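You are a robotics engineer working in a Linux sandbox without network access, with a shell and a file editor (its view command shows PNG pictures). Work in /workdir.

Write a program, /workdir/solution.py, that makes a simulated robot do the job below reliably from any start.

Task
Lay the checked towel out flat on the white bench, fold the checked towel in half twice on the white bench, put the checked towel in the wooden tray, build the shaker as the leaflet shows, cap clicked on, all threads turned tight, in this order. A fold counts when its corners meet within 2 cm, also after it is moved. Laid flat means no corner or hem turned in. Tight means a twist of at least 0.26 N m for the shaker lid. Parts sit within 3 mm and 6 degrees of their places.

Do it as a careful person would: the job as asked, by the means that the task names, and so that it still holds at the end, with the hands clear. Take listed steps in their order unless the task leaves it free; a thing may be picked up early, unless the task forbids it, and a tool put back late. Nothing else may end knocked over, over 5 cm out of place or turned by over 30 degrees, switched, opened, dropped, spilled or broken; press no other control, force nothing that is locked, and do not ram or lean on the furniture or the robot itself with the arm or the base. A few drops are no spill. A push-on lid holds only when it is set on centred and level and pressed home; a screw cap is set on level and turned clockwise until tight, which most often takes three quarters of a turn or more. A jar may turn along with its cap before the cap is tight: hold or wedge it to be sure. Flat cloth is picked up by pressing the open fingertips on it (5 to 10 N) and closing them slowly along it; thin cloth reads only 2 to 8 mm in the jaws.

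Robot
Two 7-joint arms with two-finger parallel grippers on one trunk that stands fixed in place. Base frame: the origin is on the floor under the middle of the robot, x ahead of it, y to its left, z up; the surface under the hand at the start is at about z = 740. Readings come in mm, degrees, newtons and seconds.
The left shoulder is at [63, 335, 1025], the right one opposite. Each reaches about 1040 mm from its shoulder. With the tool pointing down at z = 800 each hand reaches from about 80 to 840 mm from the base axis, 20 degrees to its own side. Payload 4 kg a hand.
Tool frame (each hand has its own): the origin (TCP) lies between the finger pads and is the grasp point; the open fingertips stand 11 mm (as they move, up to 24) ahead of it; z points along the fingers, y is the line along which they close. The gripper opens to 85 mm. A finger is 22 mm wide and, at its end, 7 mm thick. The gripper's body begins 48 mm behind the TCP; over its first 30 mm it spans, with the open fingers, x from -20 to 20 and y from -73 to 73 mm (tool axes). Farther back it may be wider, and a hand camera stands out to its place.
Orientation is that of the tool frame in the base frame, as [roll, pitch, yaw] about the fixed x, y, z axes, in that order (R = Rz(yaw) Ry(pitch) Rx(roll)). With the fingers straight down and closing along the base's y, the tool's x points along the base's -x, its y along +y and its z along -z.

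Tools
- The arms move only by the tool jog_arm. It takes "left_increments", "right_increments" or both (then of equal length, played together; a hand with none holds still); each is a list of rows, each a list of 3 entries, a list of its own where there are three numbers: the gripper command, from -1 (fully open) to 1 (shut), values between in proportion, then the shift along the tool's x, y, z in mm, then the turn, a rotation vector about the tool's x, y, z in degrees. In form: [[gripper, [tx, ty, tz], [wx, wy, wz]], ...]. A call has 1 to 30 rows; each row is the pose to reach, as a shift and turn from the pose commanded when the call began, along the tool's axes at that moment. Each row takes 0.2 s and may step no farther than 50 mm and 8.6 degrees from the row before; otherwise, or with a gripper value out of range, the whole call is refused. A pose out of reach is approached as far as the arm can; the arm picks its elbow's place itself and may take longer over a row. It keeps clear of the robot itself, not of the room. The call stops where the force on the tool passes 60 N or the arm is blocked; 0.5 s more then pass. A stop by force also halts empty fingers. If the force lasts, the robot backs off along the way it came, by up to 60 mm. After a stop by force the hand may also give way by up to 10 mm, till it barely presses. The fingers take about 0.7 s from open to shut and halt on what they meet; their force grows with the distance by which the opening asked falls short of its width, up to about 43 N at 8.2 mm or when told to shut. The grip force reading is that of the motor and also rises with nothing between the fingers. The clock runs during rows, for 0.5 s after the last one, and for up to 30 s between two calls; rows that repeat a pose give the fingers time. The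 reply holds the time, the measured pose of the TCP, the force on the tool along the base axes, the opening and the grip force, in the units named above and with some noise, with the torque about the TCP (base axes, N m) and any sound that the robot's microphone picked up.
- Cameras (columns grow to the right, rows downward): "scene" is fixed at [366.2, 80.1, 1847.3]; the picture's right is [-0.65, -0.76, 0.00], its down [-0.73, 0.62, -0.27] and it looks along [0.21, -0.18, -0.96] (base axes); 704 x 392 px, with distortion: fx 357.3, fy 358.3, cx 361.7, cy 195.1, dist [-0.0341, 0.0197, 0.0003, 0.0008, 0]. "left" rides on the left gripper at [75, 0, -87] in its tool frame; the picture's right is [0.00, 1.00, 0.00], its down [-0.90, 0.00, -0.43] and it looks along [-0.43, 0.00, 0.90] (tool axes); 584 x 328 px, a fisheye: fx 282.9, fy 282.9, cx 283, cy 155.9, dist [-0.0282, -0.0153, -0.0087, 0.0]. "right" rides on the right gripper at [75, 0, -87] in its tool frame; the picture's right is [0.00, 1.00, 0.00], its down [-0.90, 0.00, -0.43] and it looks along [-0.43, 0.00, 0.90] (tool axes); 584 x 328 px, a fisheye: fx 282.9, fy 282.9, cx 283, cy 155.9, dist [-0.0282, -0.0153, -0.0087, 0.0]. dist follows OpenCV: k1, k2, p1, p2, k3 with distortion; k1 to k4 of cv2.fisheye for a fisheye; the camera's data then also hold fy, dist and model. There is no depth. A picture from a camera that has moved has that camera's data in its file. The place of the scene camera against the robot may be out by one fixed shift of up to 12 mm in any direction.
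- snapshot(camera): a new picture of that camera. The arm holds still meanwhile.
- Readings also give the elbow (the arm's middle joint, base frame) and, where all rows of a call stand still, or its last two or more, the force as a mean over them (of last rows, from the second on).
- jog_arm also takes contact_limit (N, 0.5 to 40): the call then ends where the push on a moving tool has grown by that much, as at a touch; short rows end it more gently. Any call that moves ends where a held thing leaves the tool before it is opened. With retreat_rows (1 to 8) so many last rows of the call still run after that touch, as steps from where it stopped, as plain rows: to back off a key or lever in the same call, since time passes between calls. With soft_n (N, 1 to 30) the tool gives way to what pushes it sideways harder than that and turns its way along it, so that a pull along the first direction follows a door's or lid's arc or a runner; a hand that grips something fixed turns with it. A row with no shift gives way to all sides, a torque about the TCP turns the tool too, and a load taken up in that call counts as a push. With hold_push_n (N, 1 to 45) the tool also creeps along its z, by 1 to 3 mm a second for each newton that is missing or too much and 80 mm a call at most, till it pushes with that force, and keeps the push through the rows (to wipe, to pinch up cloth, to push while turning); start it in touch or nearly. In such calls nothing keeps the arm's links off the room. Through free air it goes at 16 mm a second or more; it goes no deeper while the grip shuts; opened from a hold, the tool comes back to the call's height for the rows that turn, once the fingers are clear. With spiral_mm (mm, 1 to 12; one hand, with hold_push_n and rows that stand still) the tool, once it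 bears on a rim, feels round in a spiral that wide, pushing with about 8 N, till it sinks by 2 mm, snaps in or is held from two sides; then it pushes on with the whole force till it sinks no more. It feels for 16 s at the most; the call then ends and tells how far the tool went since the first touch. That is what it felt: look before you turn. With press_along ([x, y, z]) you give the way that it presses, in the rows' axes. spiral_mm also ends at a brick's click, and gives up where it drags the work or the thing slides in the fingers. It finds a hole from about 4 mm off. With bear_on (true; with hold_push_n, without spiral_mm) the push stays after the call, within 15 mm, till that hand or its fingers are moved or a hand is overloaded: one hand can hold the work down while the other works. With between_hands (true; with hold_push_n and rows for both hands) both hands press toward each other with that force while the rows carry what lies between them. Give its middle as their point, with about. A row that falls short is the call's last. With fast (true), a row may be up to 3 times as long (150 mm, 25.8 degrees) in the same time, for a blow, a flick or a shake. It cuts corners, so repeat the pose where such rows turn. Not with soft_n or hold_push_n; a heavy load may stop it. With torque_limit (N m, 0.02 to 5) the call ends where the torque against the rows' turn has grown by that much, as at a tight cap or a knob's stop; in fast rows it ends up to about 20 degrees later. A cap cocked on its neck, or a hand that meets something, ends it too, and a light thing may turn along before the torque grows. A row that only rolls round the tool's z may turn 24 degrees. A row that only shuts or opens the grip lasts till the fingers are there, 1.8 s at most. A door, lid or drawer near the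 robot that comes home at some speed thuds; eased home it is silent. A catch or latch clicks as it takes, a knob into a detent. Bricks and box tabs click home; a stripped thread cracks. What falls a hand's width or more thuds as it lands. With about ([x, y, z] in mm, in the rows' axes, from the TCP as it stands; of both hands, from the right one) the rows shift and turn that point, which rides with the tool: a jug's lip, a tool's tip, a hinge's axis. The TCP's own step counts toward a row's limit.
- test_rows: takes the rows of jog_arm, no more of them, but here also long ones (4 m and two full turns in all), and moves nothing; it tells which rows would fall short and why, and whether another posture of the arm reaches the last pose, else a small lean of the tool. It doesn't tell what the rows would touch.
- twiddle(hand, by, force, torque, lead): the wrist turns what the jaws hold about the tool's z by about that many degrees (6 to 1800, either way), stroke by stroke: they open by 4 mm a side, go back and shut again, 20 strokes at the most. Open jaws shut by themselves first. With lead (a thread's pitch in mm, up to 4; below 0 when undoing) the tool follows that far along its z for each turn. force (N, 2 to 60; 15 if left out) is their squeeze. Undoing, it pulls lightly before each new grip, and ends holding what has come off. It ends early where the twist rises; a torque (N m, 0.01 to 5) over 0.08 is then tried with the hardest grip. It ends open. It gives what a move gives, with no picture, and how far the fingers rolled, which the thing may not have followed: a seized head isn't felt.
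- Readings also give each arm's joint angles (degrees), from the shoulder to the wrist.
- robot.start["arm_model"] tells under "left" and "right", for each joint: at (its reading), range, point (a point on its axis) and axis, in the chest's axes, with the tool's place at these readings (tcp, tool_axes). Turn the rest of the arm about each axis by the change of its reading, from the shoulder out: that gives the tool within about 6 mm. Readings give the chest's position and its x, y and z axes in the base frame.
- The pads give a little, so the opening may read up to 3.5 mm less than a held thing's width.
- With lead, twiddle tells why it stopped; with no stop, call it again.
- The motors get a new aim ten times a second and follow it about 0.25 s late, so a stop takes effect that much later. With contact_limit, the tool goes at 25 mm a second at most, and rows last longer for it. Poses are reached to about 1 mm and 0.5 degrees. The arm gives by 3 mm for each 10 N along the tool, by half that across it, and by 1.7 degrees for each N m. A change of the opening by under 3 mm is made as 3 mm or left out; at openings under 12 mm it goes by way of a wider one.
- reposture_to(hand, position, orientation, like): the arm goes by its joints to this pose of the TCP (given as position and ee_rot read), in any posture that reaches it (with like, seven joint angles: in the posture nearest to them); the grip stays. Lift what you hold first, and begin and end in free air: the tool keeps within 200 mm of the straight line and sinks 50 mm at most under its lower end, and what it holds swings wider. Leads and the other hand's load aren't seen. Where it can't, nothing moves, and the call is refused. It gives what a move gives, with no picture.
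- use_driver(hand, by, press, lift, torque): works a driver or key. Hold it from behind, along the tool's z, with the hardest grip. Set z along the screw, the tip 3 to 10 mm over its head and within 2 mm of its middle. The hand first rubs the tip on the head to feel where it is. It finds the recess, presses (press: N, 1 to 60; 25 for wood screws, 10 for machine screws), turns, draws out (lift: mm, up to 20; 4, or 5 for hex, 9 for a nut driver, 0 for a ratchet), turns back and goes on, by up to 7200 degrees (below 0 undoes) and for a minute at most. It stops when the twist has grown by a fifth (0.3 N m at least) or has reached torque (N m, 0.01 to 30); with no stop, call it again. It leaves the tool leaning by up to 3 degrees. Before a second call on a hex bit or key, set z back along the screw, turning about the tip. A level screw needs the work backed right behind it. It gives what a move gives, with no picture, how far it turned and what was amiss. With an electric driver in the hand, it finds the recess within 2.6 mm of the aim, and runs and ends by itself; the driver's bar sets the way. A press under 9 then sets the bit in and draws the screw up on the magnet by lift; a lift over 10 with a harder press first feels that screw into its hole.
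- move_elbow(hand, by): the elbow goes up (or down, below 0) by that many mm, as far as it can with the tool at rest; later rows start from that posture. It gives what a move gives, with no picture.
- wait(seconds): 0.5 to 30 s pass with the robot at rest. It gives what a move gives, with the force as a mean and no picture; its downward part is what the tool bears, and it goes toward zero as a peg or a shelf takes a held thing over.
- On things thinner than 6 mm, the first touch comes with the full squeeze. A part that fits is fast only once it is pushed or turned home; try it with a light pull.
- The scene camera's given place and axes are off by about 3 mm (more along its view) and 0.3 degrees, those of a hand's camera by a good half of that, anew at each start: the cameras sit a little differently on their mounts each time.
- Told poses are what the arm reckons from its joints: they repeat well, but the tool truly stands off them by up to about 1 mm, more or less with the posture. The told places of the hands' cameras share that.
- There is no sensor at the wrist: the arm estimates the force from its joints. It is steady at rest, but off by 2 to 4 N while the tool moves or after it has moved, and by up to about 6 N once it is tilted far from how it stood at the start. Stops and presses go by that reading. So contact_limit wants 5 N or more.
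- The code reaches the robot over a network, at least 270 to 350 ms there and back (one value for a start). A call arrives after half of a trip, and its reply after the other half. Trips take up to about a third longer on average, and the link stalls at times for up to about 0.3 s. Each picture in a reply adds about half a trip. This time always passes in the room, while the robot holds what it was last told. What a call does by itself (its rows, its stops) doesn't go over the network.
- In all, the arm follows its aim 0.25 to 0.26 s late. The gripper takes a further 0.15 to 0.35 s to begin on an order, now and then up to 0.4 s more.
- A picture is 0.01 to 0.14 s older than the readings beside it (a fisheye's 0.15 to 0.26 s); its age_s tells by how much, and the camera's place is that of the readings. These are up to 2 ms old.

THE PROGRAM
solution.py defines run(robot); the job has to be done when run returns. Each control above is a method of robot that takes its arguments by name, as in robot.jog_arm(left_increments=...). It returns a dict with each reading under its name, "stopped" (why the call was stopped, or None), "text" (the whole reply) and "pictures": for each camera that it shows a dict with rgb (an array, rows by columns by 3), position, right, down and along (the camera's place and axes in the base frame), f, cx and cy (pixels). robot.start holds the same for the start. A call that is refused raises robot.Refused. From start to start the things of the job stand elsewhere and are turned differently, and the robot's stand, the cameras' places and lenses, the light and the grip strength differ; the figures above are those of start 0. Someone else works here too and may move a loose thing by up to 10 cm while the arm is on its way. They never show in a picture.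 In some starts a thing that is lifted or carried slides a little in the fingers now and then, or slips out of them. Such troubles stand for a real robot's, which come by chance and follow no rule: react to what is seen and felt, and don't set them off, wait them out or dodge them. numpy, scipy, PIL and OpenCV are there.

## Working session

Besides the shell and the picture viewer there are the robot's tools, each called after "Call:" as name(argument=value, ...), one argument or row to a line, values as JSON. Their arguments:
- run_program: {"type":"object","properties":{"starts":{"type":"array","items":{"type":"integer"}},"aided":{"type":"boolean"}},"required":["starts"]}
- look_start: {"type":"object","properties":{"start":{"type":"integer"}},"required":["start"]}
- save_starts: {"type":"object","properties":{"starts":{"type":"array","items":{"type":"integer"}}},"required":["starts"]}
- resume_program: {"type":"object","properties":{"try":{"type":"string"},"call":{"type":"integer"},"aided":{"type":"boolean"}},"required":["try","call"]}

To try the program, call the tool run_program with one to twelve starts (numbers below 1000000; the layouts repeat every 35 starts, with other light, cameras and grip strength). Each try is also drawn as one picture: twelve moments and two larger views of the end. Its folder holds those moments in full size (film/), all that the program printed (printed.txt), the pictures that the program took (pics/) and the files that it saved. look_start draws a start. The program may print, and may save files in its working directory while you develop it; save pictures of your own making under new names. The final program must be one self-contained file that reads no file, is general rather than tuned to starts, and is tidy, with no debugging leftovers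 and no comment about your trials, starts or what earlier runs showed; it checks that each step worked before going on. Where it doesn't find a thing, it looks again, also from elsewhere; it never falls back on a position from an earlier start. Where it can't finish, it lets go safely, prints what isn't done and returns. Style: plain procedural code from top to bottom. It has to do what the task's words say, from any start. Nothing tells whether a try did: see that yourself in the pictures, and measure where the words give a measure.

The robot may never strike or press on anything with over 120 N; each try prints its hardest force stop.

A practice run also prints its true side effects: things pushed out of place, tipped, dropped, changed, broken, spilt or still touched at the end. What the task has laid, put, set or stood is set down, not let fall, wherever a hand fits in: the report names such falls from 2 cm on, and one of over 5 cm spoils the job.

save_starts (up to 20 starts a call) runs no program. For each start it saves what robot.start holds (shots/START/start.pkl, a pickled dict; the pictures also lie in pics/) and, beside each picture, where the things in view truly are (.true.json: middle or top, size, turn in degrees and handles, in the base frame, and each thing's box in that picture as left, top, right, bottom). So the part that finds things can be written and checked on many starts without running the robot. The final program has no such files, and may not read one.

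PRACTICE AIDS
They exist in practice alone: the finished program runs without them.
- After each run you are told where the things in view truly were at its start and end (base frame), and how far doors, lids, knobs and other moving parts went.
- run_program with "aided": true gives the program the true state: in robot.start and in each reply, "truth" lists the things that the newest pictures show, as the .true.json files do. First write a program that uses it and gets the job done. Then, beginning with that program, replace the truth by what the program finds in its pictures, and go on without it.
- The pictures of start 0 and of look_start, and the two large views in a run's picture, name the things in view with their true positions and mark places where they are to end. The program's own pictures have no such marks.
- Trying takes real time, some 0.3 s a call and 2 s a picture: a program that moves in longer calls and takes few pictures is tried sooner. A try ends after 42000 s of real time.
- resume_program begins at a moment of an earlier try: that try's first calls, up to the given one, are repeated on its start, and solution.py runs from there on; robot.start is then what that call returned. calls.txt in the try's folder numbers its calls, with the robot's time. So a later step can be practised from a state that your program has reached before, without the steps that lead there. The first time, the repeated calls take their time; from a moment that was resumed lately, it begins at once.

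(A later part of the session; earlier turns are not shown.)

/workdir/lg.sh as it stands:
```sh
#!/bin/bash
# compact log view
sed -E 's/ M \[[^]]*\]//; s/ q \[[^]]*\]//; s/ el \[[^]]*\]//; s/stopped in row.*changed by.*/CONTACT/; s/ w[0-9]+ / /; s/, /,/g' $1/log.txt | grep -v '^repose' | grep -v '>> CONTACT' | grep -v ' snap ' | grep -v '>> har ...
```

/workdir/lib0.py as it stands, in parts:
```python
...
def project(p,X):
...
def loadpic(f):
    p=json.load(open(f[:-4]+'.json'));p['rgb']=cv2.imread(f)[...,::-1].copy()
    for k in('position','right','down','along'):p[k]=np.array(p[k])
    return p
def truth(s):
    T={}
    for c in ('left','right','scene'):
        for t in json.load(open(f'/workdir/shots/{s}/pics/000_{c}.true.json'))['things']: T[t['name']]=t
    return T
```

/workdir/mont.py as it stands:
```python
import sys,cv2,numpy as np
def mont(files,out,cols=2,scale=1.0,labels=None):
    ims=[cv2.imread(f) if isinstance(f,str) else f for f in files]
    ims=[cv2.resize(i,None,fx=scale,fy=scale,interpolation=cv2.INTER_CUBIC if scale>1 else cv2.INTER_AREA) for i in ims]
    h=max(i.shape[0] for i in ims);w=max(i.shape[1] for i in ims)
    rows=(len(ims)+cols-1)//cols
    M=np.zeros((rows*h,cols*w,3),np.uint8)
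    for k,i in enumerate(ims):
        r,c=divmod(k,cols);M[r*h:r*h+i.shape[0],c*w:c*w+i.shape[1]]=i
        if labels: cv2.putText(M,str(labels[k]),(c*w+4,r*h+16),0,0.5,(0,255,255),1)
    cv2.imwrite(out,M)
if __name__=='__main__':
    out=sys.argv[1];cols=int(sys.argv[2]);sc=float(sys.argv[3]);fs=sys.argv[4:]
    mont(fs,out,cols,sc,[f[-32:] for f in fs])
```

View /tmp/m.png

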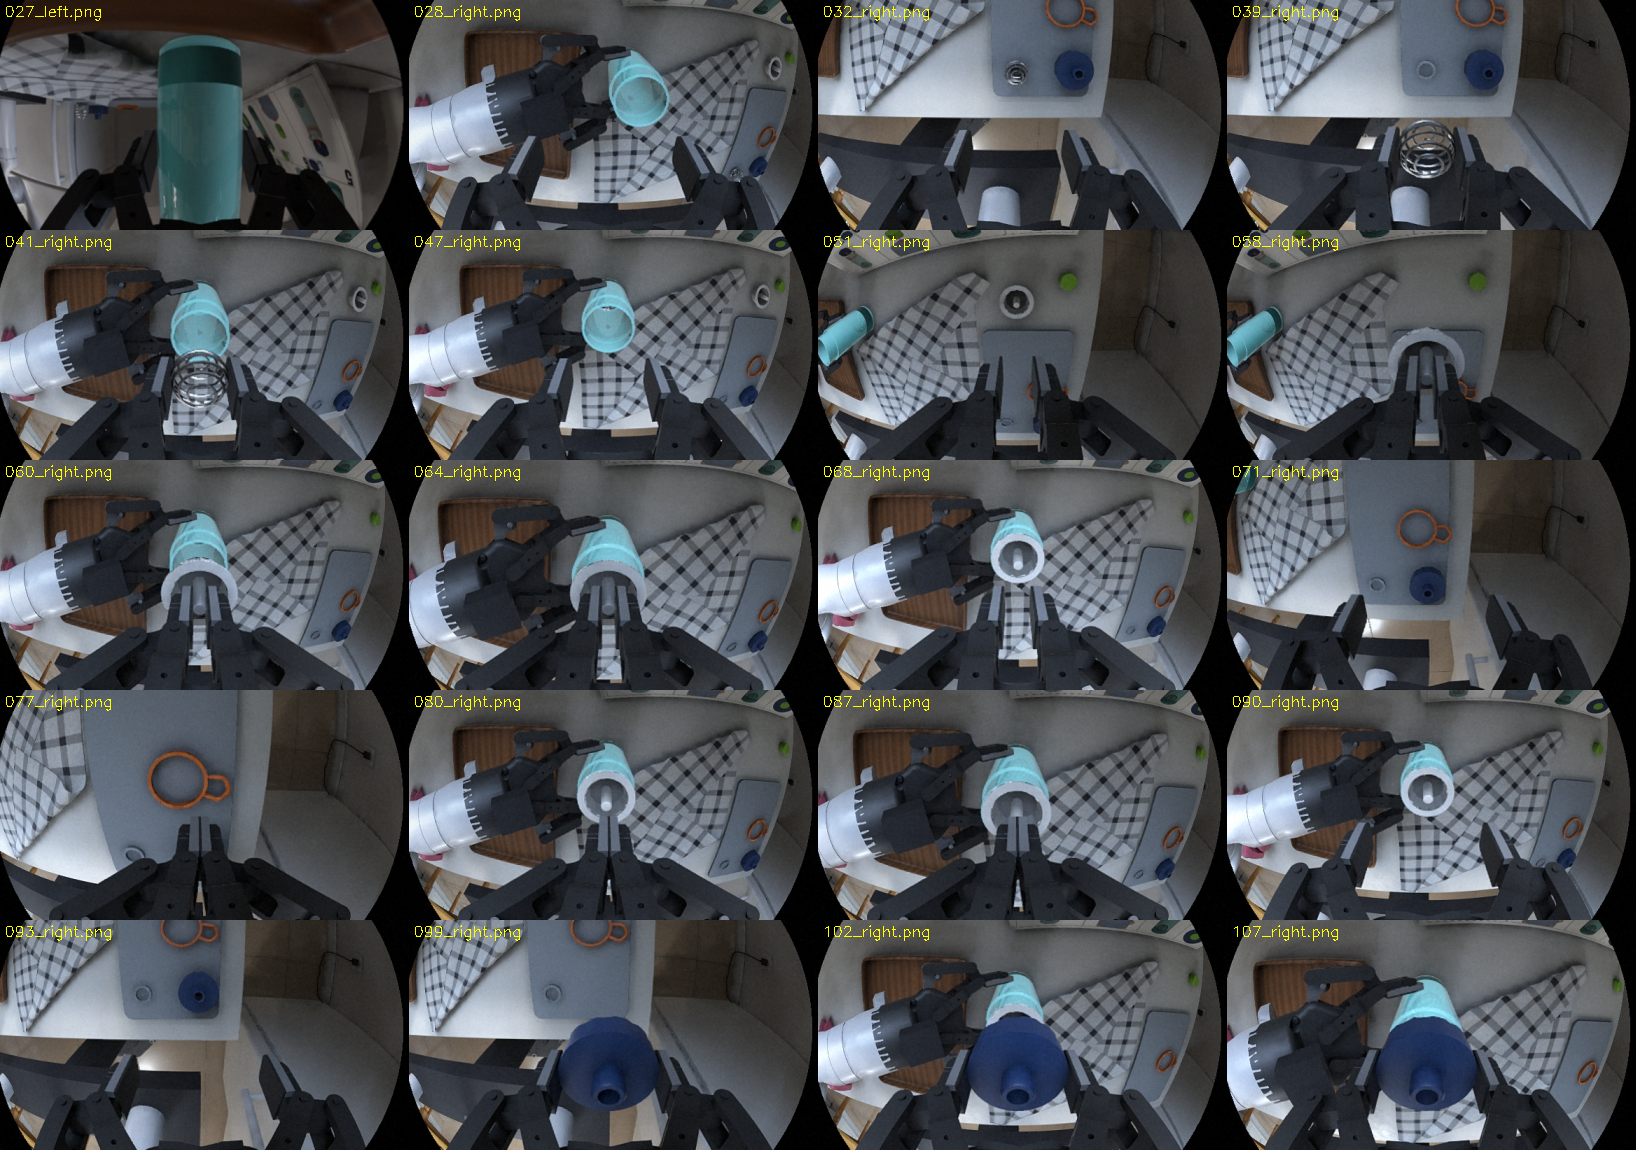

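```bash
cd /workdir; ./lg.sh runs/011_start24 170 | sed -n 14,110p
```

```text
12 t 32.6 r [619.0,-55.0,924.7] [180.0,0.0,-0.2] F [1.6,0.0,-0.3] gap 64.4 31.7 
13 t 34.9 r [619.5,-54.9,855.8] [-179.9,0.2,-0.1] F [0.8,1.6,-0.1] gap 58.0 34.0 
14 t 36.9 r [619.9,-54.5,853.8] [-180.0,0.2,-0.1] F [0.6,0.2,1.3] gap 58.0 34.7 CONTACT
15 t 44.8 l [611.3,46.2,906.7] [179.9,60.1,94.9] F [-1.1,-0.9,-1.0] gap 85.1 0.0 
16 t 46.3 l [613.7,11.5,847.1] [179.9,60.1,94.8] F [0.5,-1.1,-1.8] gap 85.1 0.1 
17 t 48.2 l [621.8,-44.1,813.6] [-179.7,60.5,95.7] F [-0.9,9.4,1.7] gap 85.1 0.0 
18 t 50.8 r [621.6,-70.7,849.1] [179.9,0.6,-0.7] F [1.9,-7.2,-4.4] gap 84.0 0.0 
19 t 53.0 l [622.0,-44.4,814.7] [179.8,60.6,95.3] F [-0.4,8.0,2.1] gap 57.7 34.8 
20 t 55.2 r [617.5,-39.9,963.8] [-179.9,0.0,-0.1] F [1.4,1.4,0.9] gap 85.1 0.1 
   AT shaker bottle [622.0,-70.0,815.0] 0 -90.0 [740.0,890.0]
   AT wire mixing ball [370.0,-368.0,768.0] 0 -90.0 [749.0,787.0]
24 t 60.3 r [370.2,-368.1,961.1] [-179.8,0.0,-0.1] F [0.7,0.5,-0.4] gap 60.5 0.1 
   AT wire mixing ball [370.0,-368.0,768.0] 0 -90.0 [749.0,787.0]
26 t 62.6 r [370.2,-368.7,819.1] [-179.9,0.1,-0.1] F [0.2,2.0,1.7] gap 60.5 0.1 
27 t 65.1 r [370.7,-368.1,780.5] [-179.9,0.0,-0.1] F [1.6,2.2,0.3] gap 60.5 0.0 
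28 t 66.8 r [370.5,-368.1,780.6] [-179.9,0.0,-0.1] F [1.5,2.2,0.5] gap 37.5 34.9 
29 t 68.5 r [369.5,-368.0,959.9] [-179.9,0.0,-0.1] F [0.6,1.5,-0.3] gap 37.5 34.6 
31 t 72.9 r [621.1,-68.4,958.6] [-179.9,0.1,-0.1] F [0.6,1.3,1.7] gap 37.5 35.0 
33 t 75.3 r [622.6,-70.4,914.8] [-179.9,0.0,-0.1] F [0.9,2.4,-0.9] gap 37.5 34.7 
34 t 76.9 r [622.5,-70.6,914.4] [-179.9,0.0,-0.1] F [0.6,1.8,-0.1] gap 48.4 0.1 
    >> heard: thud
35 t 78.8 r [622.5,-70.6,914.5] [-179.9,0.0,-0.1] F [0.7,1.7,-0.1] gap 48.4 0.1 
36 t 80.1 r [621.7,-69.6,980.2] [-179.9,0.0,-0.1] F [2.3,3.0,-1.7] gap 48.7 0.0 
   AT wire mixing ball [622.0,-71.0,764.0] 1 -90.0 [745.0,783.0]
   AT strainer [647.0,-388.0,759.0] 0 102.0 [740.0,779.0]
39 t 83.9 r [648.4,-389.0,961.1] [-180.0,0.1,0.2] F [1.3,1.1,0.2] gap 19.6 0.0 
   AT strainer [647.0,-388.0,759.0] 0 102.0 [740.0,779.0]
41 t 86.2 r [647.9,-387.4,825.4] [179.9,0.1,0.2] F [2.3,2.5,1.6] gap 19.6 0.1 
42 t 87.9 r [646.3,-387.9,787.6] [-180.0,0.1,0.2] F [1.4,1.7,2.3] gap 19.6 0.7 
43 t 89.8 r [646.0,-387.6,786.6] [179.9,0.0,0.2] F [1.1,1.7,0.1] gap 9.2 34.4 
44 t 92.2 r [647.4,-387.9,959.5] [179.9,0.0,0.2] F [0.3,-0.4,0.9] gap 9.2 34.9 
46 t 96.7 r [621.6,-70.2,959.7] [179.9,0.0,0.2] F [0.6,0.8,0.5] gap 9.2 35.1 
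48 t 98.6 r [621.8,-70.4,939.8] [179.9,0.0,0.2] F [0.0,0.6,2.3] gap 9.2 34.9 
49 t 102.9 r [621.6,-70.0,914.3] [179.9,0.0,0.2] F [0.7,0.6,-0.1] gap 9.2 35.0 CONTACT
51 t 105.3 r [622.2,-70.7,914.1] [179.9,0.0,0.2] F [0.7,1.0,-0.6] gap 16.8 0.0 
52 t 106.6 r [621.8,-69.5,980.1] [179.9,0.0,0.2] F [0.5,1.1,-1.1] gap 16.8 0.0 
   AT strainer [623.0,-71.0,888.0] 0 103.0 [868.0,907.0]
   AT carry ring [467.0,-454.0,752.0] 0 167.0 [748.0,756.0]
55 t 111.4 r [467.5,-452.9,959.8] [179.8,0.0,-0.1] F [0.5,1.1,0.2] gap 80.1 0.0 
   AT carry ring [467.0,-454.0,752.0] 0 167.0 [748.0,756.0]
57 t 113.7 r [467.0,-454.1,807.9] [179.9,0.1,-0.1] F [1.0,1.1,0.6] gap 80.1 0.2 
58 t 115.4 r [467.1,-453.9,768.4] [179.9,-0.1,0.0] F [-0.2,1.3,2.3] gap 80.4 1.6 
59 t 117.9 r [470.9,-457.3,779.3] [179.5,-0.5,-0.1] F [1.2,-2.2,21.5] gap 0.0 24.6 
60 t 119.2 r [465.2,-452.8,850.2] [179.9,-0.1,0.0] F [0.0,2.7,0.7] gap 0.0 28.3 stopped in row 3 (right hand): the held thing left the tool; the commanded pose is now the
62 t 124.6 r [621.8,-71.3,961.1] [179.9,-0.1,0.0] F [3.0,1.2,0.0] gap 0.0 27.9 
64 t 127.0 r [624.2,-69.3,930.5] [180.0,-0.3,0.0] F [-1.1,0.0,13.1] gap 0.0 25.1 
65 t 128.8 r [624.0,-69.4,930.6] [180.0,-0.4,0.0] F [1.9,2.2,-0.7] gap 0.0 28.0 CONTACT
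66 t 146.3 r [618.9,-71.4,930.9] [-180.0,-0.8,0.0] F [5.2,-0.3,6.6] gap 0.0 24.6 
    >> the right tool went since the first touch: [-5.3,-2.3,0.1]
67 t 148.1 r [619.7,-71.2,930.8] [180.0,-1.1,0.1] F [1.8,0.6,1.4] gap 0.0 28.2 CONTACT
69 t 150.6 r [619.8,-71.0,930.4] [-179.9,-1.1,0.1] F [2.0,0.7,0.7] gap 72.5 0.0 
70 t 152.7 r [622.2,-68.6,979.3] [180.0,-1.1,0.1] F [1.5,0.6,-0.1] gap 72.5 0.2 
   AT carry ring [470.0,-445.0,752.0] 0 168.0 [748.0,756.0]
   AT shaker lid [375.0,-457.0,767.0] 0 -180.0 [748.0,786.0]
73 t 157.7 r [375.9,-456.9,960.5] [-179.9,0.2,0.2] F [2.8,2.3,0.5] gap 80.4 0.2 
   AT shaker lid [375.0,-457.0,767.0] 0 -180.0 [748.0,786.0]
75 t 160.0 r [374.8,-457.2,811.3] [-179.9,0.3,0.2] F [-0.5,1.8,1.4] gap 80.4 0.0 
76 t 162.5 r [375.0,-457.2,771.3] [-179.9,0.2,0.2] F [0.2,2.5,0.2] gap 80.4 0.0 
77 t 164.7 r [374.2,-458.0,771.5] [-179.9,0.2,0.2] F [-0.3,2.1,-0.2] gap 59.9 34.4 
78 t 166.7 r [374.7,-455.8,960.5] [-179.9,0.2,0.2] F [0.5,1.1,1.0] gap 59.9 34.1 
80 t 171.4 r [624.1,-71.9,959.1] [179.9,0.2,0.2] F [1.2,-0.1,-0.5] gap 59.9 34.6 
82 t 173.6 r [624.3,-69.6,925.8] [-179.9,0.2,0.2] F [0.1,0.6,-0.5] gap 59.9 34.1 
83 t 176.3 r [624.6,-69.8,915.5] [180.0,0.2,0.2] F [0.8,1.1,0.2] gap 59.9 34.3 CONTACT
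84 t 186.7 r [620.9,-70.0,905.7] [-179.9,-0.1,-0.1] F [1.3,1.1,1.5] gap 59.9 34.3 stopped in row 3 (right hand): it sank and bears again,or is held from two sides; the co
    >> the right tool went since the first touch: [-4.2,-0.2,-9.6]
   AT shaker lid [621.0,-70.0,901.0] 1 180.0 [882.0,921.0]
86 t 248.2 r [622.0,-70.3,899.1] [-179.6,0.3,0.0] F [0.7,2.1,0.9] gap 73.9 0.0 
86 t 248.2 l [620.4,-49.6,814.2] [-178.5,60.3,96.7] F [-1.7,0.7,-2.5] gap 56.8 32.9 
    >> fingers rolled: 720.0
    >> strokes: 6
   AT shaker lid [622.0,-70.0,893.0] 1 -179.0 [874.0,913.0]
88 t 261.1 r [621.8,-69.5,899.8] [-179.8,0.3,-8.4] F [1.0,1.9,-1.2] gap 73.9 0.0 the twist at the wrist rose to the torque asked for
88 t 261.1 l [620.3,-49.8,813.7] [-178.6,60.2,96.6] F [0.1,0.0,-3.5] gap 56.3 30.6 the twist at the wrist rose to the torque asked for
    >> fingers rolled: 2.0
    >> strokes: 2
   AT shaker lid [623.0,-71.0,893.0] 0 172.0 [874.0,912.0]
90 t 263.2 r [621.4,-70.4,989.8] [-179.8,0.3,-8.4] F [1.2,2.0,-2.1] gap 80.1 0.1 
   AT spout cap [680.0,-467.0,750.0] 0 -64.0 [740.0,760.0]
93 t 266.9 r [679.8,-467.0,960.2] [-179.9,-0.1,0.2] F [0.4,2.2,-0.3] gap 45.1 0.0 
   AT spout cap [680.0,-467.0,750.0] 0 -64.0 [740.0,760.0]
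95 t 269.5 r [679.8,-467.3,809.5] [179.9,-0.1,0.1] F [1.5,0.4,0.2] gap 44.8 0.0 
96 t 271.2 r [679.7,-467.0,768.7] [179.9,-0.1,0.1] F [1.3,1.2,-1.5] gap 44.8 0.0 
97 t 272.9 r [679.7,-467.0,769.2] [179.9,-0.1,0.1] F [1.3,1.1,-1.3] gap 26.3 34.7 
98 t 274.8 r [680.0,-467.3,960.9] [179.9,-0.1,0.0] F [1.2,0.2,-1.3] gap 26.3 34.9 
100 t 279.2 r [623.0,-70.1,974.4] [179.9,0.1,-0.1] F [1.8,0.9,0.3] gap 26.3 35.1 
   AT shaker lid [623.0,-71.0,893.0] 0 172.0 [874.0,912.0]
103 t 281.8 r [624.6,-69.2,947.2] [-179.9,0.1,0.0] F [-0.6,1.1,-0.1] gap 26.3 34.9 
104 t 284.1 r [624.2,-69.3,940.6] [-179.9,0.2,0.0] F [1.8,1.9,0.9] gap 26.3 35.0 CONTACT
105 t 288.7 r [622.6,-70.4,919.7] [179.9,0.0,0.1] F [1.1,0.4,2.7] gap 26.3 35.4 stopped in row 5 (right hand): it sank and bears again,or is held from two sides; the comm
    >> the right tool went since the first touch: [-2.2,-1.2,-21.1]
    >> heard: snap
   AT spout cap [623.0,-71.0,906.0] 0 -67.0 [896.0,916.0]
107 t 290.8 r [622.7,-70.2,919.7] [179.9,0.0,0.1] F [2.3,0.3,1.7] gap 45.6 0.1 
108 t 292.3 r [622.6,-70.4,999.5] [180.0,-0.1,0.1] F [1.4,1.4,-1.3] gap 45.1 0.2 
   AT spout cap [623.0,-70.0,906.0] 0 -67.0 [896.0,916.0]
110 t 294.5 l [620.5,-49.5,813.6] [-178.7,60.3,96.6] F [0.2,-0.4,-2.1] gap 85.1 0.0 
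111 t 296.7 l [612.7,45.3,867.8] [-178.7,60.3,96.6] F [-0.6,-0.6,-1.5] gap 85.1 0.1 
```

```bash
cd /workdir; python - <<'E'
from lib0 import *
from mont import mont
ims=[];lab=[]
for s in (4,29,33,8,13,6,18,3,16,21,34,20):
    T=truth(s);b=T['white bench']['top']
    if s in(4,29,33,8,13): print(s,T['shaker bottle'],T.get('shaker leaflet'))
    p=loadpic(f'shots/{s}/pics/000_scene.png')
    uv=project(p,[b[0]-80,b[1]-560,760]).astype(int)
    im=cv2.copyMakeBorder(p['rgb'][...,::-1],100,100,100,100,cv2.BORDER_CONSTANT)[uv[1]+100-70:uv[1]+100+70,uv[0]+100-80:uv[0]+100+80]
    ims.append(im);lab.append(s)
mont(ims,'/tmp/m.png',4,2.4,lab)
E
```

```text
4 {'name': 'shaker bottle', 'centre': [739.0, -370.0, 806.0], 'size': [58.0, 58.0, 150.0], 'yaw': -86.0, 'tilt': 57, 'foot_top_z': [739.0, 872.0], 'box': [374, 92, 415, 150]} None
29 {'name': 'shaker bottle', 'centre': [789.0, -308.0, 798.0], 'size': [58.0, 58.0, 150.0], 'yaw': 90.0, 'tilt': 65, 'foot_top_z': [734.0, 861.0], 'box': [438, 182, 495, 236]} None
33 {'name': 'shaker bottle', 'centre': [791.0, -436.0, 800.0], 'size': [58.0, 58.0, 150.0], 'yaw': 98.0, 'tilt': 63, 'foot_top_z': [736.0, 863.0], 'box': [395, 81, 436, 134]} None
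8 {'name': 'shaker bottle', 'centre': [773.0, -424.0, 769.0], 'size': [58.0, 58.0, 150.0], 'yaw': -79.0, 'tilt': 90, 'foot_top_z': [732.0, 806.0], 'box': [471, 102, 522, 167]} None
13 {'name': 'shaker bottle', 'centre': [707.0, -437.0, 769.0], 'size': [58.0, 58.0, 150.0], 'yaw': 82.0, 'tilt': 90, 'foot_top_z': [734.0, 803.0], 'box': [444, 81, 478, 142]} None
```

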